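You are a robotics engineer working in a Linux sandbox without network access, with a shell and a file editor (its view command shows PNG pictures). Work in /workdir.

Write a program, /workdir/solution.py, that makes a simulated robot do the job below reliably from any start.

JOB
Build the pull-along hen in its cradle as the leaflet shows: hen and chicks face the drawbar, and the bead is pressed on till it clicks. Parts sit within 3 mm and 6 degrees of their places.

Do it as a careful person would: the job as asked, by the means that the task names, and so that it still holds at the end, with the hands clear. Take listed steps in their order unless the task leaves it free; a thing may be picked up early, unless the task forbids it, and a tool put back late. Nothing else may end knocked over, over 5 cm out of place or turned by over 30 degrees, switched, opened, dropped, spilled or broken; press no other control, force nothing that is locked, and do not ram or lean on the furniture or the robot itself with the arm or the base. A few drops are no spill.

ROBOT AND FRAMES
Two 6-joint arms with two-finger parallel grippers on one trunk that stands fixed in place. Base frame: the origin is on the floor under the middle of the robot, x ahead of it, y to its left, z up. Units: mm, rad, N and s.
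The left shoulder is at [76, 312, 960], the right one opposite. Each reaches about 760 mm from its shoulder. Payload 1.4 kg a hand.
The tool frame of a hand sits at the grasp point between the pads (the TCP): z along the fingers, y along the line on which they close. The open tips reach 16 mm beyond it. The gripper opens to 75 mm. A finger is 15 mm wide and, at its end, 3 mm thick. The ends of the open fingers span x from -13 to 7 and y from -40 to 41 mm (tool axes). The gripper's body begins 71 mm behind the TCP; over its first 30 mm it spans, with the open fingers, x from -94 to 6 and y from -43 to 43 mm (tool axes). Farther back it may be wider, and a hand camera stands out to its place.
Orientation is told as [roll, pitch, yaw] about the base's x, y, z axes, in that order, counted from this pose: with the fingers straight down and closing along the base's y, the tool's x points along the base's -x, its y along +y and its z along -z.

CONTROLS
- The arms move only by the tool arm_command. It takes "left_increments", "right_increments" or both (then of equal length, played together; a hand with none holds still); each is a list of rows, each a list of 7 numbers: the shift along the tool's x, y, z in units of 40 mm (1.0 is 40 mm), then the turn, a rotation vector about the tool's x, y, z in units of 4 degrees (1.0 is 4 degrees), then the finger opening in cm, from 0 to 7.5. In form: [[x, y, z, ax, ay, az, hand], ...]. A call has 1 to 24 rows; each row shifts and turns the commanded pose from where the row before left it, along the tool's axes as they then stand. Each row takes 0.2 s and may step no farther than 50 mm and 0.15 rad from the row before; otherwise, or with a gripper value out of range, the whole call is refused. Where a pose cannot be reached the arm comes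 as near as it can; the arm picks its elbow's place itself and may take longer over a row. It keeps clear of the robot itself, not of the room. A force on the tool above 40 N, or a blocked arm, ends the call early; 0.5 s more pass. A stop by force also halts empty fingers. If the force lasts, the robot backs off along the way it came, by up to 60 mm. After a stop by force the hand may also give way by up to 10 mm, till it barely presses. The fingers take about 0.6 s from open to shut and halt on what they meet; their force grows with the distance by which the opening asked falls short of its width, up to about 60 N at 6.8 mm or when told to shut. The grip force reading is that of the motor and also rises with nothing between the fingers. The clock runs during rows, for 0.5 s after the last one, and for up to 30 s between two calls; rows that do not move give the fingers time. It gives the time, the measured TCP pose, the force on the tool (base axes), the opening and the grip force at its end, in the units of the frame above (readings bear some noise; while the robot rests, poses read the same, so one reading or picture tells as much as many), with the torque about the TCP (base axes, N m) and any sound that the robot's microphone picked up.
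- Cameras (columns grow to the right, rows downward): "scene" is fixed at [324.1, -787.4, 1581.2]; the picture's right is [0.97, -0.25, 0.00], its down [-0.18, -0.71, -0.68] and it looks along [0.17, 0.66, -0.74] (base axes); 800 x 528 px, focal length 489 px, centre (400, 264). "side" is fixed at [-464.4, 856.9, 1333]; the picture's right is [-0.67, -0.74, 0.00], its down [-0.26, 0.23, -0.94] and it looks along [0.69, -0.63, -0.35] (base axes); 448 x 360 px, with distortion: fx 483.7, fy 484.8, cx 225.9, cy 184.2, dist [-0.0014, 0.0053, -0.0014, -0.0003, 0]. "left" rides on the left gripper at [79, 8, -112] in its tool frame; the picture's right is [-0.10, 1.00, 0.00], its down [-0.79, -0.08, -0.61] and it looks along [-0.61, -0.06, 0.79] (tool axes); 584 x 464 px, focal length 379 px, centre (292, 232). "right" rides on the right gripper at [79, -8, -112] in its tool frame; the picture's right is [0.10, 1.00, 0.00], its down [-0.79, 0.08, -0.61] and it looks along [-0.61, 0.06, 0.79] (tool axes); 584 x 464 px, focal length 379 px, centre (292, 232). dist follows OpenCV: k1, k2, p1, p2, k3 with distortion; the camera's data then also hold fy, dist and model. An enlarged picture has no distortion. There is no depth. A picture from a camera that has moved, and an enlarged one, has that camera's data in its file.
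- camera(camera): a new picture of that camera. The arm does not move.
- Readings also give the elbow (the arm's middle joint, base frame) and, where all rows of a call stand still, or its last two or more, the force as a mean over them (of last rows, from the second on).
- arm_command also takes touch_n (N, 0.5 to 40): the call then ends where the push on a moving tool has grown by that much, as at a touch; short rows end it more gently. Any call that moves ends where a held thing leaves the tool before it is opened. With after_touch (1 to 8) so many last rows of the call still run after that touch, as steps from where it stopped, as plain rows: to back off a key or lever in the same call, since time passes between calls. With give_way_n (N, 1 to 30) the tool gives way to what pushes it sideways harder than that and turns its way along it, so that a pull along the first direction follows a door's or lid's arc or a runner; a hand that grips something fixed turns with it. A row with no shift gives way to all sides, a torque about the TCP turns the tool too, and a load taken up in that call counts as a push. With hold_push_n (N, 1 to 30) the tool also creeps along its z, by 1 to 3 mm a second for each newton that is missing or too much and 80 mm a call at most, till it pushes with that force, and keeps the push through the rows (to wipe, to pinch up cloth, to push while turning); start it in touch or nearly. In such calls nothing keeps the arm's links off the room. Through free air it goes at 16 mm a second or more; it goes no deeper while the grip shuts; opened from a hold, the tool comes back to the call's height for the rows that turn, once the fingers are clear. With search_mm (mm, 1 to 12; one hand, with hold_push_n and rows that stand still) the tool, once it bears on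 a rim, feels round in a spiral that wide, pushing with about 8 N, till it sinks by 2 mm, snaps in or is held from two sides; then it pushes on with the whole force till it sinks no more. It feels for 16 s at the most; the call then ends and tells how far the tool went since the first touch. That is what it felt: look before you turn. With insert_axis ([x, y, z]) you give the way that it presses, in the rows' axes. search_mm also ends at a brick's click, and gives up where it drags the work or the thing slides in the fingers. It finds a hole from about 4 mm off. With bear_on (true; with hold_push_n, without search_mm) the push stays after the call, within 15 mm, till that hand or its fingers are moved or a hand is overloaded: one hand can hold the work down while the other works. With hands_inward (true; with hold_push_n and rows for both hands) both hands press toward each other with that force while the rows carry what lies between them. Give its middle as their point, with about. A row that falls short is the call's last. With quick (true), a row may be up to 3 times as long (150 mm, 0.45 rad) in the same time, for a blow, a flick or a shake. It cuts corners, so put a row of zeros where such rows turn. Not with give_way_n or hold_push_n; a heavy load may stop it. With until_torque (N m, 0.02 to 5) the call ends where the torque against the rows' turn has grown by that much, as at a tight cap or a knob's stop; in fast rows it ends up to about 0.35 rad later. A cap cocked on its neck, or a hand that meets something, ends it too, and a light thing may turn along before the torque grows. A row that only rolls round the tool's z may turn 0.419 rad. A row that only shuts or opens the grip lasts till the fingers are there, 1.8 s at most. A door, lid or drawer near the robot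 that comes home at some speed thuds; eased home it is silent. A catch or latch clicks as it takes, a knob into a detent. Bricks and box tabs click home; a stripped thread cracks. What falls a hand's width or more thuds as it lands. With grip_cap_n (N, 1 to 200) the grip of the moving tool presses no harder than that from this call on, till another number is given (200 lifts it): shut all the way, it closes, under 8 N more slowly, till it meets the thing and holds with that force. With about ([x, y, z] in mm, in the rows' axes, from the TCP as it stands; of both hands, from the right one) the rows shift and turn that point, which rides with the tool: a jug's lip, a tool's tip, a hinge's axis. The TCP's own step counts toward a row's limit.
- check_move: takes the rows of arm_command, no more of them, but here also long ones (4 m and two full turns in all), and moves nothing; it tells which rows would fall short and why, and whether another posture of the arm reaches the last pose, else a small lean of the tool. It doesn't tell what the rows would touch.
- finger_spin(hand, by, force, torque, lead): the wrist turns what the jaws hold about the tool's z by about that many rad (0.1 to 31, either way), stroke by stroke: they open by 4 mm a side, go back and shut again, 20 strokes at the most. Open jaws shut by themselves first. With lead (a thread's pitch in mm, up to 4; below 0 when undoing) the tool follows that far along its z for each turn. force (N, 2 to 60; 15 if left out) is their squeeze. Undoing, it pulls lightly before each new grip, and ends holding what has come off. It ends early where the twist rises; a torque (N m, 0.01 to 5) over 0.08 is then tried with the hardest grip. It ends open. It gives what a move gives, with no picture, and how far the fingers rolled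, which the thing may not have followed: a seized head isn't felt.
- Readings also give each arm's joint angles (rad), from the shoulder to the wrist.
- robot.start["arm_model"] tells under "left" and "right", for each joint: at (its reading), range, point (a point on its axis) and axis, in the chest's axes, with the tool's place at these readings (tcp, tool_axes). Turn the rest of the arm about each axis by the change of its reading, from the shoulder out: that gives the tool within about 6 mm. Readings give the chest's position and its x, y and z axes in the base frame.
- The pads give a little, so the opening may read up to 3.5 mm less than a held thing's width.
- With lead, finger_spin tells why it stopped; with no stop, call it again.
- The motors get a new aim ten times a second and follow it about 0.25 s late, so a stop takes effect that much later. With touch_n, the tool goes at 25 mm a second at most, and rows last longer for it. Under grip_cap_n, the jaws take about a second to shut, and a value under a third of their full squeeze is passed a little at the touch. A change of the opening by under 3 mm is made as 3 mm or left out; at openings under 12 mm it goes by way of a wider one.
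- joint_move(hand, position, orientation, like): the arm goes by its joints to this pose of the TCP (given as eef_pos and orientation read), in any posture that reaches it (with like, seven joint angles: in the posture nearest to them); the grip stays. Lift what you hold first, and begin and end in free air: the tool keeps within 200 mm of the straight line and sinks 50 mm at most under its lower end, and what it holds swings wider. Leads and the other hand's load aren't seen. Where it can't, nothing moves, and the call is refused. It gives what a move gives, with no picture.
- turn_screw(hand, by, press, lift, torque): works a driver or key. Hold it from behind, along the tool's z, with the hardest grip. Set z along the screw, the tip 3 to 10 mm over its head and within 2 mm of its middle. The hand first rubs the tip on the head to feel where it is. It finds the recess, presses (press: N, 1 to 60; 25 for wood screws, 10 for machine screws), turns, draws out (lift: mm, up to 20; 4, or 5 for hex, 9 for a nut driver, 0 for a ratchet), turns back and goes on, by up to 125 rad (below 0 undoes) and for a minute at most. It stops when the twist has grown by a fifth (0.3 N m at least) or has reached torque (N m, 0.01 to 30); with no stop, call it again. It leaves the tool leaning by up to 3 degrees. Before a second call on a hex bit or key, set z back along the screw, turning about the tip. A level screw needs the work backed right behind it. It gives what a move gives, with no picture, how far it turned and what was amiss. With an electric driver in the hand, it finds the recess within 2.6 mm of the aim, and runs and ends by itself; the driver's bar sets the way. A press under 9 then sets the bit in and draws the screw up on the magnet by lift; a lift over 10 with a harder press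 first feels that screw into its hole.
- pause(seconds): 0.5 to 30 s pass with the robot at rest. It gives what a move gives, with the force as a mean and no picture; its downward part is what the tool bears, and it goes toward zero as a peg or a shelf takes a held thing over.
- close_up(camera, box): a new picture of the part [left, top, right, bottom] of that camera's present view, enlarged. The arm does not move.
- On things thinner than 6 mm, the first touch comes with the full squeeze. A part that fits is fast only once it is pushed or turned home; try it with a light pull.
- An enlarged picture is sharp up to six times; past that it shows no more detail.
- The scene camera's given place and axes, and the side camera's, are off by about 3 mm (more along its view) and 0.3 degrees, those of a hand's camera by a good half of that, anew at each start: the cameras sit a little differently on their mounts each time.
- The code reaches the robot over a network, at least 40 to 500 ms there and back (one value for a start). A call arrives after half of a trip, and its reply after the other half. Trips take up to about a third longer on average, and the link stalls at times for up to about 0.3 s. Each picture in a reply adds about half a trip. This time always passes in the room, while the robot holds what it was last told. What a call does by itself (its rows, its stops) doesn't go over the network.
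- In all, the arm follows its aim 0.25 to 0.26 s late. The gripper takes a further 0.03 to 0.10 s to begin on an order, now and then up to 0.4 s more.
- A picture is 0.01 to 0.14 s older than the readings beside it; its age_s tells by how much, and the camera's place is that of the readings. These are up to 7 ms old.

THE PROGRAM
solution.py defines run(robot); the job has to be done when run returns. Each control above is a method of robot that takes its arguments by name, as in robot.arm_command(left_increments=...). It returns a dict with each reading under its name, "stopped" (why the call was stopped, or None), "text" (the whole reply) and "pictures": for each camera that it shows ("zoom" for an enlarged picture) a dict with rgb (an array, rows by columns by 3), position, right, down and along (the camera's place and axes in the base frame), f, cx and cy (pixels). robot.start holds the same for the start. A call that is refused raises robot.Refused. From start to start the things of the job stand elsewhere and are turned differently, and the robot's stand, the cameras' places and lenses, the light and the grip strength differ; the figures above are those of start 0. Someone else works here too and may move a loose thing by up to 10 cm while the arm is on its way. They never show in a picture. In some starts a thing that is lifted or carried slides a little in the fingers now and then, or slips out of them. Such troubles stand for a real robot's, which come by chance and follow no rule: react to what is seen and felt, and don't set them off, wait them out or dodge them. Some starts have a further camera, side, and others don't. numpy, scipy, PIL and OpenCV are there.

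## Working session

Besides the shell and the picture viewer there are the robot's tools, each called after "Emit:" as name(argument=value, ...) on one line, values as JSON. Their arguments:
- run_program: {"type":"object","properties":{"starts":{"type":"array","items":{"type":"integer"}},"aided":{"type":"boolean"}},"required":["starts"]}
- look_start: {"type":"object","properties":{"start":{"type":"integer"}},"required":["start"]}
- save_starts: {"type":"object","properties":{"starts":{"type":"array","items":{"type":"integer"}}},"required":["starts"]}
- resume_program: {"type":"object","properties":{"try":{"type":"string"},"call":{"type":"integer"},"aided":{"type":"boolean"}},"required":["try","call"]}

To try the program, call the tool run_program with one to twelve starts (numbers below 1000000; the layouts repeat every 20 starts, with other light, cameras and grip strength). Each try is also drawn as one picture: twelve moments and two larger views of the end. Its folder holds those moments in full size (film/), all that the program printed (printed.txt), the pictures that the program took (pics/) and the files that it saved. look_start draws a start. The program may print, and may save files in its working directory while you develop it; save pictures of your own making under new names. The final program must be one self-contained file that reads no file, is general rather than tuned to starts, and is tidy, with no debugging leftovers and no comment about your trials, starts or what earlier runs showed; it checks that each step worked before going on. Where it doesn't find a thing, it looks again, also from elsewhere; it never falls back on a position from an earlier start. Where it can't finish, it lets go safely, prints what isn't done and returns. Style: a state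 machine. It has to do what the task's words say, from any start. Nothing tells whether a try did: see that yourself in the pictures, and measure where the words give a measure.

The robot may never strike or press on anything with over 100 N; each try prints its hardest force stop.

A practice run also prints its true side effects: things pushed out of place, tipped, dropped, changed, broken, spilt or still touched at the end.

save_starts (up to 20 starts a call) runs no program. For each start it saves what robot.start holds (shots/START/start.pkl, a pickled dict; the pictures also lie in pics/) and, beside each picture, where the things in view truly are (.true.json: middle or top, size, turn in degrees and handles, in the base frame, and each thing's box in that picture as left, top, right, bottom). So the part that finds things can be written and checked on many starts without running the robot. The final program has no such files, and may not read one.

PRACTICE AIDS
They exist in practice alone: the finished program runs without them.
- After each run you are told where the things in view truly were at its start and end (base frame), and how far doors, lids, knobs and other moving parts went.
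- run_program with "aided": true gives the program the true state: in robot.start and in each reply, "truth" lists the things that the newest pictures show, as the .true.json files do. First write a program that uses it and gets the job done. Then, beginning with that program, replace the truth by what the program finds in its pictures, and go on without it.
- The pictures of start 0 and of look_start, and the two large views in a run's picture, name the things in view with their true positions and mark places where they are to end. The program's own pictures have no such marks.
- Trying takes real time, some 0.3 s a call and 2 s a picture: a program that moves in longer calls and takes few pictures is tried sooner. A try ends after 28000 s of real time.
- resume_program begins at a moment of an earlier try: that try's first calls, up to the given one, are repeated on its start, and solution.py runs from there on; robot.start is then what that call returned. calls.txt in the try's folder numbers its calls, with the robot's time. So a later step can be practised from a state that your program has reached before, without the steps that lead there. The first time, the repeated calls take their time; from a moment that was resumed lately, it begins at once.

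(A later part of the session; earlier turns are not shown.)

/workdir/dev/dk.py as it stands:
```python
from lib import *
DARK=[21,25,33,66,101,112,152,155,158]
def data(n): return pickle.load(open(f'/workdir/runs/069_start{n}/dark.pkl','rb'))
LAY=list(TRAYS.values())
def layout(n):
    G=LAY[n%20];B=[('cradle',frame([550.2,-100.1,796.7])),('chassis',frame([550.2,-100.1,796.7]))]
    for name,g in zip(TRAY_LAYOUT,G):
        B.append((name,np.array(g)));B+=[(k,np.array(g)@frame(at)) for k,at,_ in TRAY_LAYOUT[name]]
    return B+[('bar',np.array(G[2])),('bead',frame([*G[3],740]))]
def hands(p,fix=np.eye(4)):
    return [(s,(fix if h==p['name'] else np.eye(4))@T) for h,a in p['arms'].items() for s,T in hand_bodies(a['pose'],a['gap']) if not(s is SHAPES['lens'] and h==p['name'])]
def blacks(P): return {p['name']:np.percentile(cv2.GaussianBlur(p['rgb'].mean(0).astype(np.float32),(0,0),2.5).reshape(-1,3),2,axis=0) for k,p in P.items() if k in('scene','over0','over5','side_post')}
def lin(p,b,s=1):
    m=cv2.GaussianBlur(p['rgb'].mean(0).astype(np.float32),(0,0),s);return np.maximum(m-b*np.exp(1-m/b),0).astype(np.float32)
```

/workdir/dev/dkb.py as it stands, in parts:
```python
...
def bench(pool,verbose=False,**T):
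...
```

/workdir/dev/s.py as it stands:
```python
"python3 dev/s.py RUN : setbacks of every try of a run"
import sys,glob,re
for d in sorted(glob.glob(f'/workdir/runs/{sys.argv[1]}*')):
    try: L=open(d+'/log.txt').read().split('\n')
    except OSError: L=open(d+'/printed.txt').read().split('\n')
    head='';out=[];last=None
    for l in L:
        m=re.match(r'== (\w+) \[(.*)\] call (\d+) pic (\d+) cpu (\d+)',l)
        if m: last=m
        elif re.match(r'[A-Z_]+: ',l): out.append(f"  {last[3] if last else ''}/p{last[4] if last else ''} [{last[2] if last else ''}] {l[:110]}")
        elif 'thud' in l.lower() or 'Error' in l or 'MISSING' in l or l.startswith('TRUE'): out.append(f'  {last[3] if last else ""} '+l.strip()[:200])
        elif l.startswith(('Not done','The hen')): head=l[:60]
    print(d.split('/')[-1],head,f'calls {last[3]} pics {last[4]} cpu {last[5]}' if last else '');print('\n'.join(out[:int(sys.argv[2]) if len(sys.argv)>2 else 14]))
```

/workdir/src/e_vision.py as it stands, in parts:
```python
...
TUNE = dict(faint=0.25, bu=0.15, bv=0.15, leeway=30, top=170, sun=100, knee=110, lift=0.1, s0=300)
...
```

Emit:
run_program(starts=[160,161,162,163,164,165,166,167,168,169,170,171])

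```text
start 160: the program ran to its end; ended at 1518 s after 1082 calls; force stops 0; side effects: none; picture: runs/071_start160/film.png
truly, at the start (base frame, mm): red wheel middle [576.0, 337.0, 773.0], turned -71.0 degrees; walnut linchpin middle [497.0, 337.0, 763.0], turned -71.0 degrees; red wheel middle [606.0, 248.0, 773.0], turned -71.0 degrees; walnut linchpin middle [512.0, 291.0, 763.0], turned -71.0 degrees; red wheel middle [642.0, 359.0, 773.0], turned -71.0 degrees; walnut linchpin middle [527.0, 246.0, 763.0], turned -71.0 degrees; red wheel middle [672.0, 270.0, 773.0], turned -71.0 degrees; walnut linchpin middle [543.0, 200.0, 763.0], turned -71.0 degrees; walnut drawbar middle [389.0, 251.0, 745.0], turned -100.0 degrees; wooden hen middle [636.0, -454.0, 816.0], turned -99.0 degrees; walnut wing middle [488.0, -427.0, 764.0], turned -99.0 degrees; walnut wing middle [477.0, -503.0, 764.0], turned -99.0 degrees; red comb middle [499.0, -362.0, 768.0], turned -99.0 degrees; teal tail feather middle [574.0, -368.0, 786.0], turned -99.0 degrees; orange tail feather middle [562.0, -441.0, 784.0], turned -99.0 degrees; blue tail feather middle [551.0, -513.0, 776.0], turned -99.0 degrees
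truly, at the end (base frame, mm): red wheel middle [508.0, -208.0, 785.0], turned -90.0 degrees; walnut linchpin middle [489.0, 8.0, 790.0], turned -78.0 degrees; red wheel middle [590.0, -208.0, 785.0], turned -90.0 degrees; walnut linchpin middle [487.0, -208.0, 790.0], turned -78.0 degrees; red wheel middle [592.0, 8.0, 785.0], turned -90.0 degrees; walnut linchpin middle [613.0, 8.0, 790.0], turned -67.0 degrees; red wheel middle [510.0, 9.0, 785.0], turned -90.0 degrees; walnut linchpin middle [611.0, -208.0, 791.0], turned -113.0 degrees; walnut drawbar middle [550.0, 74.0, 802.0], turned -88.0 degrees; wooden hen middle [550.0, -27.0, 850.0], turned -90.0 degrees; walnut wing middle [535.0, -31.0, 843.0], turned -90.0 degrees; walnut wing middle [566.0, -31.0, 843.0], turned -90.0 degrees; red comb middle [550.0, 6.0, 924.0], turned -90.0 degrees; teal tail feather middle [551.0, -46.0, 898.0], turned -90.0 degrees; orange tail feather middle [551.0, -69.0, 896.0], turned -89.0 degrees; blue tail feather middle [551.0, -93.0, 888.0], turned -90.0 degrees

start 161: the program ran to its end; ended at 1297 s after 787 calls; force stops 0; side effects: none; picture: runs/071_start161/film.png
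truly, at the start (base frame, mm): red wheel middle [579.0, 276.0, 773.0], turned -85.0 degrees; walnut linchpin middle [502.0, 295.0, 763.0], turned -85.0 degrees; red wheel middle [586.0, 182.0, 773.0], turned -85.0 degrees; walnut linchpin middle [506.0, 247.0, 763.0], turned -85.0 degrees; red wheel middle [649.0, 281.0, 773.0], turned -85.0 degrees; walnut linchpin middle [510.0, 199.0, 763.0], turned -85.0 degrees; red wheel middle [656.0, 188.0, 773.0], turned -85.0 degrees; walnut linchpin middle [514.0, 151.0, 763.0], turned -85.0 degrees; walnut drawbar middle [379.0, 311.0, 745.0], turned -60.0 degrees; wooden hen middle [657.0, -399.0, 816.0], turned -88.0 degrees; walnut wing middle [507.0, -401.0, 764.0], turned -88.0 degrees; walnut wing middle [510.0, -477.0, 764.0], turned -88.0 degrees; red comb middle [505.0, -335.0, 768.0], turned -88.0 degrees; teal tail feather middle [579.0, -327.0, 786.0], turned -88.0 degrees; orange tail feather middle [582.0, -400.0, 784.0], turned -88.0 degrees; blue tail feather middle [584.0, -474.0, 776.0], turned -88.0 degrees
truly, at the end (base frame, mm): red wheel middle [509.0, -208.0, 785.0], turned -90.0 degrees; walnut linchpin middle [489.0, 7.0, 790.0], turned -89.0 degrees; red wheel middle [592.0, -209.0, 785.0], turned -90.0 degrees; walnut linchpin middle [613.0, 7.0, 790.0], turned -75.0 degrees; red wheel middle [592.0, 7.0, 785.0], turned -90.0 degrees; walnut linchpin middle [488.0, -209.0, 791.0], turned -137.0 degrees; red wheel middle [509.0, 7.0, 785.0], turned -90.0 degrees; walnut linchpin middle [612.0, -209.0, 791.0], turned -136.0 degrees; walnut drawbar middle [551.0, 73.0, 802.0], turned -91.0 degrees; wooden hen middle [551.0, -28.0, 850.0], turned -89.0 degrees; walnut wing middle [665.0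, 2.0, 745.0], turned -141.0 degrees; walnut wing middle [510.0, -477.0, 764.0], turned -88.0 degrees; red comb middle [505.0, -335.0, 768.0], turned -88.0 degrees; teal tail feather middle [580.0, -327.0, 786.0], turned -88.0 degrees; orange tail feather middle [582.0, -400.0, 784.0], turned -88.0 degrees; blue tail feather middle [585.0, -474.0, 776.0], turned -88.0 degrees

start 162: the program ran to its end; ended at 1604 s after 1246 calls; force stops 0; side effects: none; picture: runs/071_start162/film.png
truly, at the start (base frame, mm): red wheel middle [633.0, 325.0, 773.0], turned -89.0 degrees; walnut linchpin middle [558.0, 349.0, 763.0], turned -89.0 degrees; red wheel middle [636.0, 232.0, 773.0], turned -89.0 degrees; walnut linchpin middle [559.0, 301.0, 763.0], turned -89.0 degrees; red wheel middle [703.0, 327.0, 773.0], turned -89.0 degrees; walnut linchpin middle [560.0, 253.0, 763.0], turned -89.0 degrees; red wheel middle [706.0, 233.0, 773.0], turned -89.0 degrees; walnut linchpin middle [561.0, 205.0, 763.0], turned -89.0 degrees; walnut drawbar middle [451.0, 236.0, 745.0], turned -91.0 degrees; wooden hen middle [633.0, -471.0, 816.0], turned -94.0 degrees; walnut wing middle [483.0, -458.0, 764.0], turned -94.0 degrees; walnut wing middle [478.0, -534.0, 764.0], turned -94.0 degrees; red comb middle [488.0, -392.0, 768.0], turned -94.0 degrees; teal tail feather middle [563.0, -391.0, 786.0], turned -94.0 degrees; orange tail feather middle [558.0, -464.0, 784.0], turned -94.0 degrees; blue tail feather middle [553.0, -538.0, 776.0], turned -94.0 degrees
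truly, at the end (base frame, mm): red wheel middle [508.0, -207.0, 785.0], turned -90.0 degrees; walnut linchpin middle [612.0, 8.0, 790.0], turned -90.0 degrees; red wheel middle [591.0, -208.0, 785.0], turned -90.0 degrees; walnut linchpin middle [488.0, -207.0, 790.0], turned -102.0 degrees; red wheel middle [592.0, 8.0, 785.0], turned -90.0 degrees; walnut linchpin middle [489.0, 8.0, 790.0], turned -90.0 degrees; red wheel middle [510.0, 9.0, 785.0], turned -90.0 degrees; walnut linchpin middle [611.0, -208.0, 790.0], turned -114.0 degrees; walnut drawbar middle [551.0, 75.0, 802.0], turned -90.0 degrees; wooden hen middle [550.0, -27.0, 850.0], turned -90.0 degrees; walnut wing middle [566.0, -31.0, 843.0], turned -90.0 degrees; walnut wing middle [535.0, -31.0, 843.0], turned -90.0 degrees; red comb middle [550.0, 6.0, 924.0], turned -90.0 degrees; teal tail feather middle [551.0, -45.0, 898.0], turned -90.0 degrees; orange tail feather middle [551.0, -68.0, 896.0], turned -90.0 degrees; blue tail feather middle [551.0, -93.0, 888.0], turned -90.0 degrees

start 163: the program ran to its end; ended at 1615 s after 1187 calls; force stops 0; side effects: none; picture: runs/071_start163/film.png
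truly, at the start (base frame, mm): red wheel middle [578.0, 313.0, 773.0], turned -109.0 degrees; walnut linchpin middle [515.0, 361.0, 763.0], turned -109.0 degrees; red wheel middle [547.0, 224.0, 773.0], turned -109.0 degrees; walnut linchpin middle [499.0, 315.0, 763.0], turned -109.0 degrees; red wheel middle [644.0, 290.0, 773.0], turned -109.0 degrees; walnut linchpin middle [484.0, 270.0, 763.0], turned -109.0 degrees; red wheel middle [613.0, 201.0, 773.0], turned -109.0 degrees; walnut linchpin middle [468.0, 224.0, 763.0], turned -109.0 degrees; walnut drawbar middle [371.0, 293.0, 745.0], turned -59.0 degrees; wooden hen middle [683.0, -490.0, 816.0], turned -105.0 degrees; walnut wing middle [539.0, -449.0, 764.0], turned -105.0 degrees; walnut wing middle [520.0, -523.0, 764.0], turned -105.0 degrees; red comb middle [555.0, -385.0, 768.0], turned -105.0 degrees; teal tail feather middle [630.0, -398.0, 786.0], turned -105.0 degrees; orange tail feather middle [611.0, -469.0, 784.0], turned -105.0 degrees; blue tail feather middle [593.0, -541.0, 776.0], turned -105.0 degrees
truly, at the end (base frame, mm): red wheel middle [509.0, -207.0, 785.0], turned -90.0 degrees; walnut linchpin middle [488.0, -207.0, 790.0], turned -137.0 degrees; red wheel middle [591.0, 9.0, 785.0], turned -90.0 degrees; walnut linchpin middle [488.0, 9.0, 790.0], turned -113.0 degrees; red wheel middle [508.0, 9.0, 785.0], turned -90.0 degrees; walnut linchpin middle [612.0, 9.0, 790.0], turned -101.0 degrees; red wheel middle [591.0, -207.0, 785.0], turned -90.0 degrees; walnut linchpin middle [613.0, -208.0, 790.0], turned -157.0 degrees; walnut drawbar middle [550.0, 75.0, 802.0], turned -90.0 degrees; wooden hen middle [550.0, -27.0, 850.0], turned -90.0 degrees; walnut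 wing middle [565.0, -31.0, 843.0], turned -90.0 degrees; walnut wing middle [534.0, -31.0, 843.0], turned -90.0 degrees; red comb middle [550.0, 6.0, 924.0], turned -90.0 degrees; teal tail feather middle [550.0, -45.0, 898.0], turned -90.0 degrees; orange tail feather middle [550.0, -68.0, 896.0], turned -88.0 degrees; blue tail feather middle [550.0, -92.0, 888.0], turned -90.0 degrees

start 164: the program ran to its end; ended at 1693 s after 1249 calls; force stops 0; side effects: none; picture: runs/071_start164/film.png
truly, at the start (base frame, mm): red wheel middle [633.0, 260.0, 773.0], turned -113.0 degrees; walnut linchpin middle [573.0, 312.0, 763.0], turned -113.0 degrees; red wheel middle [595.0, 173.0, 773.0], turned -113.0 degrees; walnut linchpin middle [555.0, 268.0, 763.0], turned -113.0 degrees; red wheel middle [697.0, 232.0, 773.0], turned -113.0 degrees; walnut linchpin middle [536.0, 224.0, 763.0], turned -113.0 degrees; red wheel middle [660.0, 146.0, 773.0], turned -113.0 degrees; walnut linchpin middle [517.0, 180.0, 763.0], turned -113.0 degrees; walnut drawbar middle [423.0, 296.0, 745.0], turned -55.0 degrees; wooden hen middle [611.0, -393.0, 816.0], turned -63.0 degrees; walnut wing middle [477.0, -460.0, 764.0], turned -63.0 degrees; walnut wing middle [512.0, -527.0, 764.0], turned -63.0 degrees; red comb middle [447.0, -401.0, 768.0], turned -63.0 degrees; teal tail feather middle [510.0, -361.0, 786.0], turned -63.0 degrees; orange tail feather middle [544.0, -426.0, 784.0], turned -63.0 degrees; blue tail feather middle [578.0, -492.0, 776.0], turned -63.0 degrees
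truly, at the end (base frame, mm): red wheel middle [590.0, 8.0, 785.0], turned -90.0 degrees; walnut linchpin middle [611.0, 8.0, 790.0], turned -105.0 degrees; red wheel middle [508.0, -209.0, 785.0], turned -90.0 degrees; walnut linchpin middle [487.0, 7.0, 790.0], turned -113.0 degrees; red wheel middle [506.0, 8.0, 785.0], turned -90.0 degrees; walnut linchpin middle [488.0, -209.0, 791.0], turned -144.0 degrees; red wheel middle [591.0, -208.0, 785.0], turned -90.0 degrees; walnut linchpin middle [612.0, -208.0, 791.0], turned -156.0 degrees; walnut drawbar middle [549.0, 73.0, 802.0], turned -90.0 degrees; wooden hen middle [549.0, -28.0, 850.0], turned -89.0 degrees; walnut wing middle [565.0, -31.0, 843.0], turned -89.0 degrees; walnut wing middle [533.0, -32.0, 843.0], turned -89.0 degrees; red comb middle [548.0, 5.0, 924.0], turned -88.0 degrees; teal tail feather middle [550.0, -46.0, 898.0], turned -89.0 degrees; orange tail feather middle [550.0, -69.0, 896.0], turned -89.0 degrees; blue tail feather middle [550.0, -93.0, 888.0], turned -89.0 degrees

start 165: the program ran to its end; ended at 1639 s after 1146 calls; force stops 0; side effects: none; picture: runs/071_start165/film.png
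truly, at the start (base frame, mm): red wheel middle [612.0, 277.0, 773.0], turned -116.0 degrees; walnut linchpin middle [555.0, 332.0, 763.0], turned -116.0 degrees; red wheel middle [571.0, 192.0, 773.0], turned -116.0 degrees; walnut linchpin middle [534.0, 288.0, 763.0], turned -116.0 degrees; red wheel middle [675.0, 246.0, 773.0], turned -116.0 degrees; walnut linchpin middle [513.0, 245.0, 763.0], turned -116.0 degrees; red wheel middle [634.0, 161.0, 773.0], turned -116.0 degrees; walnut linchpin middle [493.0, 202.0, 763.0], turned -116.0 degrees; walnut drawbar middle [410.0, 244.0, 745.0], turned -79.0 degrees; wooden hen middle [658.0, -411.0, 816.0], turned -83.0 degrees; walnut wing middle [509.0, -425.0, 764.0], turned -83.0 degrees; walnut wing middle [517.0, -500.0, 764.0], turned -83.0 degrees; red comb middle [501.0, -359.0, 768.0], turned -83.0 degrees; teal tail feather middle [575.0, -345.0, 786.0], turned -83.0 degrees; orange tail feather middle [583.0, -418.0, 784.0], turned -83.0 degrees; blue tail feather middle [592.0, -491.0, 776.0], turned -83.0 degrees
truly, at the end (base frame, mm): red wheel middle [509.0, -208.0, 785.0], turned -90.0 degrees; walnut linchpin middle [489.0, 9.0, 790.0], turned -113.0 degrees; red wheel middle [592.0, 8.0, 785.0], turned -90.0 degrees; walnut linchpin middle [488.0, -207.0, 790.0], turned -126.0 degrees; red wheel middle [509.0, 8.0, 785.0], turned -90.0 degrees; walnut linchpin middle [613.0, 8.0, 790.0], turned -114.0 degrees; red wheel middle [591.0, -208.0, 785.0], turned -90.0 degrees; walnut linchpin middle [612.0, -208.0, 790.0], turned -158.0 degrees; walnut drawbar middle [551.0, 75.0, 802.0], turned -90.0 degrees; wooden hen middle [551.0, -27.0, 850.0], turned -90.0 degrees; walnut wing middle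 [566.0, -31.0, 843.0], turned -90.0 degrees; walnut wing middle [535.0, -31.0, 843.0], turned -90.0 degrees; red comb middle [550.0, 6.0, 924.0], turned -90.0 degrees; teal tail feather middle [551.0, -45.0, 898.0], turned -90.0 degrees; orange tail feather middle [551.0, -68.0, 896.0], turned -91.0 degrees; blue tail feather middle [551.0, -93.0, 888.0], turned -90.0 degrees

start 166: the program ran to its end; ended at 1962 s after 1234 calls; force stops 0; side effects: none; picture: runs/071_start166/film.png
truly, at the start (base frame, mm): red wheel middle [561.0, 314.0, 773.0], turned -72.0 degrees; walnut linchpin middle [482.0, 315.0, 763.0], turned -72.0 degrees; red wheel middle [590.0, 225.0, 773.0], turned -72.0 degrees; walnut linchpin middle [497.0, 270.0, 763.0], turned -72.0 degrees; red wheel middle [628.0, 335.0, 773.0], turned -72.0 degrees; walnut linchpin middle [511.0, 224.0, 763.0], turned -72.0 degrees; red wheel middle [656.0, 246.0, 773.0], turned -72.0 degrees; walnut linchpin middle [526.0, 178.0, 763.0], turned -72.0 degrees; walnut drawbar middle [374.0, 319.0, 745.0], turned -94.0 degrees; wooden hen middle [712.0, -474.0, 816.0], turned -89.0 degrees; walnut wing middle [562.0, -474.0, 764.0], turned -89.0 degrees; walnut wing middle [564.0, -550.0, 764.0], turned -89.0 degrees; red comb middle [561.0, -408.0, 768.0], turned -89.0 degrees; teal tail feather middle [636.0, -401.0, 786.0], turned -89.0 degrees; orange tail feather middle [637.0, -474.0, 784.0], turned -89.0 degrees; blue tail feather middle [639.0, -548.0, 776.0], turned -89.0 degrees
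truly, at the end (base frame, mm): red wheel middle [508.0, -208.0, 785.0], turned -90.0 degrees; walnut linchpin middle [488.0, 8.0, 790.0], turned -77.0 degrees; red wheel middle [590.0, -208.0, 785.0], turned -90.0 degrees; walnut linchpin middle [612.0, 8.0, 791.0], turned -66.0 degrees; red wheel middle [591.0, 8.0, 785.0], turned -90.0 degrees; walnut linchpin middle [487.0, -208.0, 791.0], turned -128.0 degrees; red wheel middle [508.0, 9.0, 785.0], turned -90.0 degrees; walnut linchpin middle [611.0, -208.0, 790.0], turned -113.0 degrees; walnut drawbar middle [549.0, 75.0, 802.0], turned -90.0 degrees; wooden hen middle [550.0, -27.0, 850.0], turned -90.0 degrees; walnut wing middle [565.0, -31.0, 843.0], turned -90.0 degrees; walnut wing middle [534.0, -31.0, 843.0], turned -89.0 degrees; red comb middle [549.0, 6.0, 924.0], turned -90.0 degrees; teal tail feather middle [550.0, -45.0, 898.0], turned -89.0 degrees; orange tail feather middle [550.0, -68.0, 896.0], turned -89.0 degrees; blue tail feather middle [550.0, -93.0, 888.0], turned -90.0 degrees

start 167: the program ran to its end; ended at 1492 s after 1114 calls; force stops 0; side effects: none; picture: runs/071_start167/film.png
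truly, at the start (base frame, mm): red wheel middle [545.0, 254.0, 773.0], turned -86.0 degrees; walnut linchpin middle [469.0, 274.0, 763.0], turned -86.0 degrees; red wheel middle [551.0, 160.0, 773.0], turned -86.0 degrees; walnut linchpin middle [472.0, 226.0, 763.0], turned -86.0 degrees; red wheel middle [615.0, 259.0, 773.0], turned -86.0 degrees; walnut linchpin middle [475.0, 178.0, 763.0], turned -86.0 degrees; red wheel middle [621.0, 165.0, 773.0], turned -86.0 degrees; walnut linchpin middle [478.0, 130.0, 763.0], turned -86.0 degrees; walnut drawbar middle [386.0, 309.0, 745.0], turned -70.0 degrees; wooden hen middle [626.0, -484.0, 816.0], turned -89.0 degrees; walnut wing middle [476.0, -482.0, 764.0], turned -89.0 degrees; walnut wing middle [477.0, -558.0, 764.0], turned -89.0 degrees; red comb middle [476.0, -416.0, 768.0], turned -89.0 degrees; teal tail feather middle [551.0, -409.0, 786.0], turned -89.0 degrees; orange tail feather middle [551.0, -483.0, 784.0], turned -89.0 degrees; blue tail feather middle [552.0, -556.0, 776.0], turned -89.0 degrees
truly, at the end (base frame, mm): red wheel middle [508.0, -207.0, 785.0], turned -90.0 degrees; walnut linchpin middle [489.0, 8.0, 790.0], turned -77.0 degrees; red wheel middle [591.0, -208.0, 785.0], turned -90.0 degrees; walnut linchpin middle [612.0, 9.0, 791.0], turned -77.0 degrees; red wheel middle [592.0, 8.0, 785.0], turned -90.0 degrees; walnut linchpin middle [487.0, -207.0, 790.0], turned -134.0 degrees; red wheel middle [509.0, 9.0, 785.0], turned -90.0 degrees; walnut linchpin middle [611.0, -208.0, 792.0], turned -137.0 degrees; walnut drawbar middle [550.0, 75.0, 802.0], turned -90.0 degrees; wooden hen middle [550.0, -27.0, 850.0], turned -90.0 degrees; walnut wing middle [566.0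, -31.0, 843.0], turned -90.0 degrees; walnut wing middle [534.0, -31.0, 843.0], turned -90.0 degrees; red comb middle [550.0, 6.0, 924.0], turned -88.0 degrees; teal tail feather middle [550.0, -45.0, 898.0], turned -90.0 degrees; orange tail feather middle [550.0, -68.0, 896.0], turned -89.0 degrees; blue tail feather middle [550.0, -92.0, 888.0], turned -90.0 degrees

start 168: the program ran to its end; ended at 1531 s after 1191 calls; force stops 0; side effects: none; picture: runs/071_start168/film.png
truly, at the start (base frame, mm): red wheel middle [647.0, 275.0, 773.0], turned -76.0 degrees; walnut linchpin middle [568.0, 281.0, 763.0], turned -76.0 degrees; red wheel middle [670.0, 184.0, 773.0], turned -76.0 degrees; walnut linchpin middle [580.0, 234.0, 763.0], turned -76.0 degrees; red wheel middle [715.0, 292.0, 773.0], turned -76.0 degrees; walnut linchpin middle [591.0, 188.0, 763.0], turned -76.0 degrees; red wheel middle [738.0, 201.0, 773.0], turned -76.0 degrees; walnut linchpin middle [603.0, 141.0, 763.0], turned -76.0 degrees; walnut drawbar middle [462.0, 343.0, 745.0], turned -121.0 degrees; wooden hen middle [597.0, -393.0, 816.0], turned -83.0 degrees; walnut wing middle [448.0, -408.0, 764.0], turned -83.0 degrees; walnut wing middle [457.0, -483.0, 764.0], turned -83.0 degrees; red comb middle [440.0, -342.0, 768.0], turned -83.0 degrees; teal tail feather middle [514.0, -328.0, 786.0], turned -83.0 degrees; orange tail feather middle [523.0, -400.0, 784.0], turned -83.0 degrees; blue tail feather middle [531.0, -474.0, 776.0], turned -83.0 degrees
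truly, at the end (base frame, mm): red wheel middle [508.0, -208.0, 785.0], turned -90.0 degrees; walnut linchpin middle [611.0, 8.0, 791.0], turned -78.0 degrees; red wheel middle [590.0, -208.0, 785.0], turned -90.0 degrees; walnut linchpin middle [488.0, -208.0, 791.0], turned -78.0 degrees; red wheel middle [590.0, 8.0, 785.0], turned -90.0 degrees; walnut linchpin middle [612.0, -207.0, 790.0], turned -102.0 degrees; red wheel middle [508.0, 9.0, 785.0], turned -90.0 degrees; walnut linchpin middle [487.0, 8.0, 790.0], turned -52.0 degrees; walnut drawbar middle [549.0, 75.0, 802.0], turned -90.0 degrees; wooden hen middle [549.0, -27.0, 850.0], turned -90.0 degrees; walnut wing middle [565.0, -31.0, 843.0], turned -90.0 degrees; walnut wing middle [534.0, -31.0, 843.0], turned -90.0 degrees; red comb middle [549.0, 6.0, 924.0], turned -90.0 degrees; teal tail feather middle [549.0, -45.0, 898.0], turned -90.0 degrees; orange tail feather middle [549.0, -69.0, 896.0], turned -90.0 degrees; blue tail feather middle [549.0, -93.0, 888.0], turned -90.0 degrees

start 169: the program ran to its end; ended at 1763 s after 1228 calls; force stops 0; side effects: none; picture: runs/071_start169/film.png
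truly, at the start (base frame, mm): red wheel middle [610.0, 265.0, 773.0], turned -88.0 degrees; walnut linchpin middle [534.0, 287.0, 763.0], turned -88.0 degrees; red wheel middle [613.0, 171.0, 773.0], turned -88.0 degrees; walnut linchpin middle [536.0, 239.0, 763.0], turned -88.0 degrees; red wheel middle [680.0, 267.0, 773.0], turned -88.0 degrees; walnut linchpin middle [537.0, 191.0, 763.0], turned -88.0 degrees; red wheel middle [683.0, 173.0, 773.0], turned -88.0 degrees; walnut linchpin middle [539.0, 143.0, 763.0], turned -88.0 degrees; walnut drawbar middle [454.0, 188.0, 745.0], turned -87.0 degrees; wooden hen middle [601.0, -450.0, 816.0], turned -92.0 degrees; walnut wing middle [451.0, -443.0, 764.0], turned -92.0 degrees; walnut wing middle [448.0, -519.0, 764.0], turned -92.0 degrees; red comb middle [453.0, -377.0, 768.0], turned -92.0 degrees; teal tail feather middle [528.0, -373.0, 786.0], turned -92.0 degrees; orange tail feather middle [526.0, -446.0, 784.0], turned -92.0 degrees; blue tail feather middle [523.0, -520.0, 776.0], turned -92.0 degrees
truly, at the end (base frame, mm): red wheel middle [508.0, -207.0, 785.0], turned -90.0 degrees; walnut linchpin middle [489.0, 8.0, 790.0], turned -91.0 degrees; red wheel middle [590.0, -208.0, 785.0], turned -90.0 degrees; walnut linchpin middle [612.0, 8.0, 790.0], turned -78.0 degrees; red wheel middle [591.0, 8.0, 785.0], turned -90.0 degrees; walnut linchpin middle [487.0, -207.0, 791.0], turned -153.0 degrees; red wheel middle [508.0, 9.0, 785.0], turned -90.0 degrees; walnut linchpin middle [611.0, -208.0, 791.0], turned -126.0 degrees; walnut drawbar middle [550.0, 75.0, 802.0], turned -90.0 degrees; wooden hen middle [550.0, -27.0, 850.0], turned -90.0 degrees; walnut wing middle [534.0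, -31.0, 843.0], turned -90.0 degrees; walnut wing middle [565.0, -31.0, 843.0], turned -90.0 degrees; red comb middle [549.0, 6.0, 924.0], turned -89.0 degrees; teal tail feather middle [550.0, -45.0, 898.0], turned -90.0 degrees; orange tail feather middle [550.0, -69.0, 896.0], turned -90.0 degrees; blue tail feather middle [550.0, -93.0, 888.0], turned -90.0 degrees

start 170: the program ran to its end; ended at 1371 s after 1064 calls; force stops 0; side effects: none; picture: runs/071_start170/film.png
truly, at the start (base frame, mm): red wheel middle [565.0, 250.0, 773.0], turned -86.0 degrees; walnut linchpin middle [488.0, 269.0, 763.0], turned -86.0 degrees; red wheel middle [572.0, 156.0, 773.0], turned -86.0 degrees; walnut linchpin middle [492.0, 221.0, 763.0], turned -86.0 degrees; red wheel middle [635.0, 255.0, 773.0], turned -86.0 degrees; walnut linchpin middle [495.0, 173.0, 763.0], turned -86.0 degrees; red wheel middle [642.0, 161.0, 773.0], turned -86.0 degrees; walnut linchpin middle [499.0, 125.0, 763.0], turned -86.0 degrees; walnut drawbar middle [397.0, 293.0, 745.0], turned -100.0 degrees; wooden hen middle [621.0, -499.0, 816.0], turned -118.0 degrees; walnut wing middle [491.0, -425.0, 764.0], turned -118.0 degrees; walnut wing middle [455.0, -492.0, 764.0], turned -118.0 degrees; red comb middle [522.0, -367.0, 768.0], turned -118.0 degrees; teal tail feather middle [591.0, -398.0, 786.0], turned -118.0 degrees; orange tail feather middle [556.0, -462.0, 784.0], turned -118.0 degrees; blue tail feather middle [521.0, -527.0, 776.0], turned -118.0 degrees
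truly, at the end (base frame, mm): red wheel middle [508.0, -208.0, 785.0], turned -90.0 degrees; walnut linchpin middle [488.0, 8.0, 790.0], turned -77.0 degrees; red wheel middle [590.0, -208.0, 785.0], turned -90.0 degrees; walnut linchpin middle [612.0, 8.0, 790.0], turned -75.0 degrees; red wheel middle [591.0, 8.0, 785.0], turned -90.0 degrees; walnut linchpin middle [487.0, -208.0, 792.0], turned -136.0 degrees; red wheel middle [508.0, 8.0, 785.0], turned -90.0 degrees; walnut linchpin middle [611.0, -209.0, 792.0], turned -129.0 degrees; walnut drawbar middle [550.0, 73.0, 802.0], turned -91.0 degrees; wooden hen middle [550.0, -27.0, 850.0], turned -89.0 degrees; walnut wing middle [534.0, -32.0, 843.0], turned -90.0 degrees; walnut wing middle [565.0, -31.0, 843.0], turned -89.0 degrees; red comb middle [549.0, 5.0, 924.0], turned -89.0 degrees; teal tail feather middle [550.0, -46.0, 898.0], turned -89.0 degrees; orange tail feather middle [550.0, -69.0, 896.0], turned -89.0 degrees; blue tail feather middle [550.0, -93.0, 888.0], turned -89.0 degrees

start 171: the program ran to its end; ended at 118 s after 71 calls; force stops 0; side effects: none; picture: runs/071_start171/film.png
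truly, at the start (base frame, mm): red wheel middle [634.0, 327.0, 773.0], turned -97.0 degrees; walnut linchpin middle [563.0, 361.0, 763.0], turned -97.0 degrees; red wheel middle [623.0, 234.0, 773.0], turned -97.0 degrees; walnut linchpin middle [557.0, 313.0, 763.0], turned -97.0 degrees; red wheel middle [704.0, 318.0, 773.0], turned -97.0 degrees; walnut linchpin middle [551.0, 266.0, 763.0], turned -97.0 degrees; red wheel middle [692.0, 225.0, 773.0], turned -97.0 degrees; walnut linchpin middle [545.0, 218.0, 763.0], turned -97.0 degrees; walnut drawbar middle [474.0, 223.0, 745.0], turned -76.0 degrees; wooden hen middle [612.0, -488.0, 816.0], turned -100.0 degrees; walnut wing middle [465.0, -458.0, 764.0], turned -100.0 degrees; walnut wing middle [451.0, -533.0, 764.0], turned -100.0 degrees; red comb middle [477.0, -393.0, 768.0], turned -100.0 degrees; teal tail feather middle [552.0, -401.0, 786.0], turned -100.0 degrees; orange tail feather middle [539.0, -473.0, 784.0], turned -100.0 degrees; blue tail feather middle [525.0, -546.0, 776.0], turned -100.0 degrees
truly, at the end (base frame, mm): red wheel middle [634.0, 327.0, 773.0], turned -97.0 degrees; walnut linchpin middle [563.0, 361.0, 763.0], turned -97.0 degrees; red wheel middle [623.0, 234.0, 773.0], turned -97.0 degrees; walnut linchpin middle [557.0, 313.0, 763.0], turned -97.0 degrees; red wheel middle [704.0, 318.0, 773.0], turned -97.0 degrees; walnut linchpin middle [551.0, 266.0, 763.0], turned -97.0 degrees; red wheel middle [692.0, 225.0, 773.0], turned -97.0 degrees; walnut linchpin middle [545.0, 218.0, 763.0], turned -97.0 degrees; walnut drawbar middle [474.0, 223.0, 745.0], turned -76.0 degrees; wooden hen middle [612.0, -488.0, 816.0], turned -100.0 degrees; walnut wing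 middle [465.0, -458.0, 764.0], turned -100.0 degrees; walnut wing middle [451.0, -533.0, 764.0], turned -100.0 degrees; red comb middle [477.0, -393.0, 768.0], turned -100.0 degrees; teal tail feather middle [552.0, -401.0, 786.0], turned -100.0 degrees; orange tail feather middle [539.0, -473.0, 784.0], turned -100.0 degrees; blue tail feather middle [525.0, -546.0, 776.0], turned -100.0 degrees
```

```bash
cd /workdir; for d in runs/071_*; do echo "$d: $(tail -3 $d/printed.txt | cut -c1-220)"; done; python3 dev/s.py 071 | cut -c1-260; grep -- '->' /tmp/t80.log | tr '\n' ' '; tail -16 /tmp/t80.log | cut -c1-250
```

```text
runs/071_start160: 
runs/071_start161: 
runs/071_start162: 
runs/071_start163: 
runs/071_start164: 
runs/071_start165: 
runs/071_start166: 
runs/071_start167: 
runs/071_start168: 
runs/071_start169: 
runs/071_start170: 
runs/071_start171: 
071_start160 The hen is built. calls 1080 pics 379 cpu 215
  0 found [('cradle', [549.9, -100.7, 796.6], np.float64(-0.1)), ('tray1', [576.2, 336.4, 739.9], np.float64(18.5)), ('tray2', [634.9, -455.0, 740.1], np.float64(-9.1)), ('bar', [385.7, 231.4, 740.2], np.
071_start161 Not done: right wing, left wing, blue feather, orange feathe calls 784 pics 248 cpu 212
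  533/p161 [bead] REACH: the bead is not where it was
  689/p211 [right wing] CHECK: the right wing does not sit well
  710/p216 [right wing] CHECK: the wing is not where it was
  733/p222 [right wing] CHECK: the wing is not where it was
  742 TRUE STUDY wing  [594. -52. 787.] pic 234 -> [587. -31. 769.] up [-0.79 -0.5  -0.35] sure 0.04 rival 0.45 cpu 7
  742 TRUE STUDY wing  [666. -20. 763.] pic 239 -> [674. -21. 746.] up [-1. -0.  0.] sure 1.46 rival 0.43 cpu 6
  770 TRUE STUDY wing  [658.  -4. 755.] pic 248 -> [665.   1. 746.] up [-1. -0.  0.] sure 1.40 rival 0.43 cpu 5
  784/p248 [right wing] SLIDE: the wing lies out of reach
  784/p248 [right wing] SLIDE: the wing lies out of reach
  784/p248 [right wing] SLIDE: the wing lies out of reach
  784/p248 [right wing] SLIDE: the wing lies out of reach
  784/p248 [right wing] SLIDE: the wing lies out of reach
071_start162 The hen is built. calls 1244 pics 440 cpu 246
  174/p66 [rear left wheel] CHECK: the rear left wheel does not sit well
071_start163 The hen is built. calls 1185 pics 416 cpu 251

071_start164 The hen is built. calls 1247 pics 423 cpu 261
  146/p54 [rear left wheel] CHECK: the rear left wheel does not sit well
  501/p153 [front right linchpin] CHECK: the front right linchpin does not sit well
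071_start165 The hen is built. calls 1144 pics 391 cpu 227

071_start166 The hen is built. calls 1232 pics 417 cpu 257

071_start167 The hen is built. calls 1112 pics 382 cpu 215

071_start168 The hen is built. calls 1189 pics 415 cpu 244

071_start169 The hen is built. calls 1226 pics 428 cpu 246

071_start170 The hen is built. calls 1062 pics 391 cpu 214

071_start171 Not done: rear right wheel, rear left wheel, front right whe calls 68 pics 41 cpu 22
  0 found ['cradle MISSING', 'tray1 MISSING', 'tray2 MISSING', 'bar MISSING', ('bead', [532.1, -249.6, 740.0], np.float64(-22.1))]
  19/p13 [rear right wheel] SEARCH: the cradle is nowhere to be seen
  45/p28 [rear right wheel] SEARCH: the cradle is nowhere to be seen
   -> blur 0.7 -0.098    -> blur 1.4 -0.019    -> faint 0 -0.252    -> faint 0.1 -0.125    -> faint 0.5 0.008    -> bu 0.05 -0.035    -> bu 0.3 0.144    -> bv 0.05 -0.094    -> bv 0.3 0.319    -> bv 0.5 0.306    -> leeway 22 0.308    -> leeway 45 0.285    -> leeway 70 0.296    -> top 130 0.359    -> top 220 0.285    -> sun 170 0.206    -> knee 70 0.3    -> knee 150 0.297    -> lift 0 0.303    -> lift 0.3 0.199    -> s0 150 0.349    -> s0 100000.0 0.216    -> blur 0.7 0.115    -> blur 1.4 0.279    -> faint 0 -0.394    -> faint 0.1 -0.143    -> bu 0.05 0.314    -> bv 0.05 -0.068    -> bv 0.5 0.275    -> leeway 22 0.341    -> leeway 45 0.344    -> leeway 70 0.342    -> top 220 0.285    -> sun 170 0.206    -> knee 70 0.3    -> knee 150 0.297    -> lift 0 0.303    -> lift 0.3 0.199    -> s0 150 0.349    -> s0 100000.0 0.216 {'faint': 0.5, 'bu': 0.3, 'bv': 0.3, 'leeway': 30, 'top': 130, 'sun': 100, 'knee': 110, 'lift': 0.1, 's0': 100000.0, 'blur': 1.0} n 307 found 0.79 missing 0.08 sup 0.79 err 0.37 >2: 0.06 rep 0.625 decoy 0.10 0.02 auc 0.961 | LOW found 0.54 missing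 0.
   -> s0 100000.0 0.216
{'faint': 0.5, 'bu': 0.3, 'bv': 0.3, 'leeway': 30, 'top': 130, 'sun': 100, 'knee': 110, 'lift': 0.1, 's0': 300, 'blur': 1.0}
{'faint': 0.5, 'bu': 0.3, 'bv': 0.3, 'leeway': 30, 'top': 130, 'sun': 100, 'knee': 110, 'lift': 0.1, 's0': 300, 'blur': 1.0} n 307 found 0.87 missing 0.04 sup 0.83 err 0.35 >2: 0.05 rep 0.583 decoy 0.10 0.02 auc 0.980 | LOW found 0.58 missing 0.10 s
    bar n 5 found 1.00 missing 0.00 sup 0.89 err 0.46 >2: 0.00 rep 0.379 decoy 0.00 0.00 auc 1.000
    bead n 7 found 0.14 missing 0.71 sup 0.45 err 2.11 >2: 0.57 rep 1.695 decoy 0.29 0.00 auc 0.612
    blue n 22 found 0.91 missing 0.02 sup 0.85 err 0.85 >2: 0.00 rep 0.653 decoy 0.00 0.00 auc 1.000
    chassis n 77 found 0.95 missing 0.01 sup 0.83 err 0.27 >2: 0.00 rep 0.465 decoy 0.10 0.00 auc 0.988
    chick n 30 found 1.00 missing 0.00 sup 0.90 err 0.28 >2: 0.00 rep 0.424 decoy 0.13 0.03 auc 0.999
    comb n 6 found 0.75 missing 0.00 sup 0.78 err 0.31 >2: 0.00 rep 0.675 decoy 0.00 0.00 auc 1.000
    hen n 34 found 0.71 missing 0.13 sup 0.72 err 0.65 >2: 0.12 rep 0.649 decoy 0.03 0.00 auc 0.962
    orange n 26 found 0.92 missing 0.02 sup 0.85 err 0.41 >2: 0.00 rep 0.618 decoy 0.12 0.04 auc 0.996
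    pin n 16 found 0.91 missing 0.00 sup 0.90 err 0.22 >2: 0.06 rep 0.513 decoy 0.19 0.12 auc 0.992
    teal n 19 found 0.89 missing 0.00 sup 0.89 err 0.34 >2: 0.00 rep 0.339 decoy 0.05 0.00 auc 1.000
    wheel n 38 found 0.88 missing 0.00 sup 0.85 err 0.19 >2: 0.03 rep 0.584 decoy 0.16 0.03 auc 0.996
    wing n 27 found 0.80 missing 0.06 sup 0.78 err 0.60 >2: 0.15 rep 0.859 decoy 0.15 0.00 auc 0.971
```

```bash
cd /workdir; dev/v 071_start161 660 745 'wing' | cut -c1-200 | head -120; python3 -c "
from PIL import Image;import numpy as np,glob
f=sorted(glob.glob('runs/071_start171/pics/*.png'))[:5]
for x in f: print(x,np.array(Image.open(x).convert('RGB')).reshape(-1,3).mean(0))"
```

```text
= enter 664 p208
 advance F 2.0 -> [5.6 -0.1 1.8 -0.5 0.6 -0.5] read [-1.9 0.8 0]
 watch [6.7 -0.1 0.5 0 2.4 -0.7] hold [0.4 0 0 0.8 -0.3 2.6] ch [-0.6 0 0]
= push 674 p209
 watch [6.7 -0.1 0.5 0 2.4 -0.7] hold [0.4 0 0 0.8 -0.3 2.6] ch [-0.6 0 0]
= release 675 p210
= check 677 p210
= squeeze 677 p210
= check 689 p211
 #213 right wing exp 38 cnt 17 sup 0.59 sure 0.59 det 0.40 d [-7.1 0 0 0 0 -0.8] sd [0.2 0.6 0.3] 
 #213 right wing exp 38 cnt 20 sup 0.47 sure 0.44 det 0.30 d [2.6 -3.3 -12.9 -9.8 -0.6 -0.9] sd [0.1 2.1 0.1] 
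 #213 right wing exp 38 cnt 20 sup 0.47 sure 0.44 det 0.30 d [2.6 -3.3 -12.9 -9.8 -0.6 -0.9] sd [0.1 2.1 0.1] 
 judge right wing left right GONE [0 0 0 0 0 0]
 judge right wing None [0 0 0 0 0 0]
 #214 right wing exp 58 cnt 19 sup 0.26 sure 0.26 det 0.28 d [0 0 0 0 0.1 0] sd [0.3 0.4 0.5] 
 #214 right wing exp 58 cnt 32 sup 0.42 sure 0.42 det 0.17 d [11.2 2.8 1.5 -3.1 3.6 -2.6] sd [0.3 1.3 2.6] 
 judge right wing right GONE [0 0 0 0 0 0]
 #215 left wing exp 83 cnt 21 sup 0.26 sure 0.26 det 0.21 d [0.7 0 0 0.1 0 0] sd [0.1 0.4 0.5] 
 #215 left wing exp 83 cnt 80 sup 0.86 sure 0.86 det 0.56 d [19.3 -1.3 3.8 -12.1 -6.5 -1.1] sd [0.1 0.9 1.7] 
 judge right wing left AMISS [19.2 -1.6 3. -12.4 -6.5 -1.1]
CHECK: the right wing does not sit well
= recover 701 p215
= choose 701 p215
= squeeze 701 p215
= check 710 p216
 #217 left wing exp 83 cnt 27 sup 0.33 sure 0.33 det 0.27 d [0.6 0 0 0 0.5 0.2] sd [0.1 0.4 0.5] 
 #218 right wing exp 53 cnt 19 sup 0.26 sure 0.26 det 0.20 d [6.2 -0.1 0 0.1 0.4 -0.5] sd [0.2 0.2 0.5] 
 #217 left wing exp 83 cnt 25 sup 0.37 sure 0.37 det 0.44 d [17.9 -0.8 1.7 -3.5 0 -1.0] sd [0 1.1 1.7] 
 #218 right wing exp 53 cnt 33 sup 0.43 sure 0.43 det 0.23 d [6.3 10.7 2.0 -8.0 0.7 -2.8] sd [0.3 1.1 2.6] 
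 #218 right wing exp 53 cnt 33 sup 0.43 sure 0.43 det 0.23 d [6.3 10.7 2.0 -8.0 0.7 -2.8] sd [0.3 1.1 2.6] 
 #217 left wing exp 83 cnt 25 sup 0.37 sure 0.37 det 0.44 d [17.9 -0.8 1.7 -3.5 0 -1.0] sd [0 1.1 1.7] 
 judge right wing left right GONE [0 0 0 0 0 0]
 judge right wing None [0 0 0 0 0 0]
 #219 right wing exp 71 cnt 17 sup 0.25 sure 0.25 det 0.12 d [0.6 0 0 -0.1 0.2 -0.7] sd [0.1 0.5 0.6] 
 #219 right wing exp 71 cnt 37 sup 0.49 sure 0.49 det 0.23 d [3.9 -9. -4.7 -1.5 -10.6 3.4] sd [0.4 1.2 2.0] 
 judge right wing right GONE [0 0 0 0 0 0]
 #220 left wing exp 86 cnt 32 sup 0.37 sure 0.37 det 0.26 d [2.4 0 0 0 0.5 0] sd [0.1 0.5 0.4] 
 #220 left wing exp 86 cnt 30 sup 0.36 sure 0.36 det 0.30 d [1.2 2.3 -2.7 -1.0 0.8 -6.4] sd [0.3 1.9 1.9] 
 judge right wing left GONE [0 0 0 0 0 0]
CHECK: the wing is not where it was
= recover 719 p220
= search 719 p220
 #221 right wing exp 17 cnt 9 sup 0.53 sure 0.53 det 0.50 d [-0.2 0 -0.1 0 -0.4 0.2] sd [0.4 0.7 0.7] 
 #221 right wing exp 17 cnt 8 sup 0.89 sure 0.89 det 0.89 d [-0.9 0 -0.3 0.4 -0.2 -1.2] sd [1.9 3.5 3.6] 
= choose 721 p221
= squeeze 721 p221
= check 733 p222
 #223 left wing exp 79 cnt 27 sup 0.31 sure 0.31 det 0.22 d [3.0 0 0 0.1 0 0.4] sd [0.1 0.5 0.4] 
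 #224 right wing exp 40 cnt 10 sup 0.24 sure 0.24 det 0.29 d [1.8 0 0.1 0 0 0] sd [0.2 0.6 0.3] 
 #223 left wing exp 79 cnt 24 sup 0.30 sure 0.30 det 0.30 d [1.9 4.0 -4.4 -5.7 0.4 -1.2] sd [0.5 1.7 2.0] 
 #224 right wing exp 40 cnt 25 sup 0.42 sure 0.35 det 0.26 d [4.1 -3.6 -13.6 -3.6 -2.4 -1.5] sd [0.2 1.5 0.3] 
 #224 right wing exp 40 cnt 25 sup 0.42 sure 0.35 det 0.26 d [4.1 -3.6 -13.6 -3.6 -2.4 -1.5] sd [0.2 1.5 0.3] 
 #223 left wing exp 79 cnt 24 sup 0.30 sure 0.30 det 0.30 d [1.9 4.0 -4.4 -5.7 0.4 -1.2] sd [0.5 1.7 2.0] 
 judge right wing left right GONE [0 0 0 0 0 0]
 judge right wing None [0 0 0 0 0 0]
 #225 right wing exp 64 cnt 16 sup 0.24 sure 0.24 det 0.14 d [0.6 0 0 0 0.3 -0.6] sd [0.2 0.5 0.6] 
 #225 right wing exp 64 cnt 14 sup 0.23 sure 0.19 det 0.16 d [0.7 5.0 2.1 -5.0 0.2 -0.1] sd [0.3 1.6 2.9] 
 judge right wing right GONE [0 0 0 0 0 0]
 #226 left wing exp 79 cnt 35 sup 0.39 sure 0.39 det 0.27 d [2.3 0 0 0.1 0 -0.6] sd [0.1 0.4 0.4] 
 #226 left wing exp 79 cnt 36 sup 0.46 sure 0.46 det 0.31 d [-0.4 1.6 -0.6 -3.0 7.7 -5.7] sd [0.2 1.8 1.8] 
 judge right wing left GONE [0 0 0 0 0 0]
CHECK: the wing is not where it was
= recover 742 p226
= search 742 p226
 #227 right wing exp 17 cnt 12 sup 0.71 sure 0.71 det 0.71 d [-0.3 0 -0.1 0 -0.5 0] sd [0.4 0.7 0.7] 
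 #227 right wing exp 17 cnt 7 sup 0.88 sure 0.88 det 0.78 d [-1.0 0.1 -0.2 0.6 -0.1 -2.8] sd [1.9 3.4 3.6] 
 #228 left wing exp 36 cnt 19 sup 0.51 sure 0.51 det 0.38 d [0.2 0 0 -0.1 0.2 -0.3] sd [0.3 0.6 0.7] 
 #228 left wing exp 36 cnt 16 sup 0.39 sure 0.39 det 0.33 d [2.4 0.1 -0.3 -2.2 -0.6 2.6] sd [0.6 2.6 2.8] 
TRUE STUDY wing [594. -52. 787.] pic 234 -> [587. -31. 769.] up [-0.7 -0.5 -0.3] sure 0 rival 0.4 cpu 7
TRUE STUDY wing [666. -20. 763.] pic 239 -> [674. -21. 746.] up [-1. 0 0] sure 1.4 rival 0.4 cpu 6
runs/071_start171/pics/000_left.png [2.92510407 2.30455096 1.24704402]
runs/071_start171/pics/000_right.png [5.22561777 4.05963628 2.54927005]
runs/071_start171/pics/000_scene.png [8.54794508 7.44774148 5.22666667]
runs/071_start171/pics/000_side.png [12.05863095 10.03405258  6.39159846]
runs/071_start171/pics/001_zoom.png [5.02894176 3.66495975 1.88666667]
```

```bash
cd /workdir/dev && cat > t81.py <<'E'
from dkb import *
def score(R):
    a=np.array([r[4:] for r in R]);s=a[:,:2]
    return np.mean(s>.72)-np.mean(s<.55)-1.5*np.mean(a[:,4]>.55)-2*np.mean(a[:,4]>.72)-np.mean(a[:,2]>2)*2-.3*np.mean(np.minimum(a[:,3],2))
TUNE.update({'faint': 0.5, 'bu': 0.3, 'bv': 0.3, 'leeway': 30, 'top': 130, 'sun': 100, 'knee': 110, 'lift': 0.1, 's0': 300, 'blur': 1.0})
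with mp.Pool(2) as pool:
    cur=dict(TUNE);best=score(bench(pool));print('base',best,flush=True)
    opts=dict(faint=[.8,1.2],bu=[.45],bv=[.4],top=[110],sun=[70,130],blur=[1.2])
    for k,vs in opts.items():
            for v in vs:
                T=dict(cur,**{k:v});s=score(bench(pool,**T));print('   ->',k,v,round(s,3),flush=True)
                if s>best+.003: best,cur=s,T
    print(cur);bench(pool,True,**cur)
E
OMP_NUM_THREADS=1 OPENBLAS_NUM_THREADS=1 nohup python3 t81.py > /tmp/t81.log 2>&1 &
```

```text
(no output)
```

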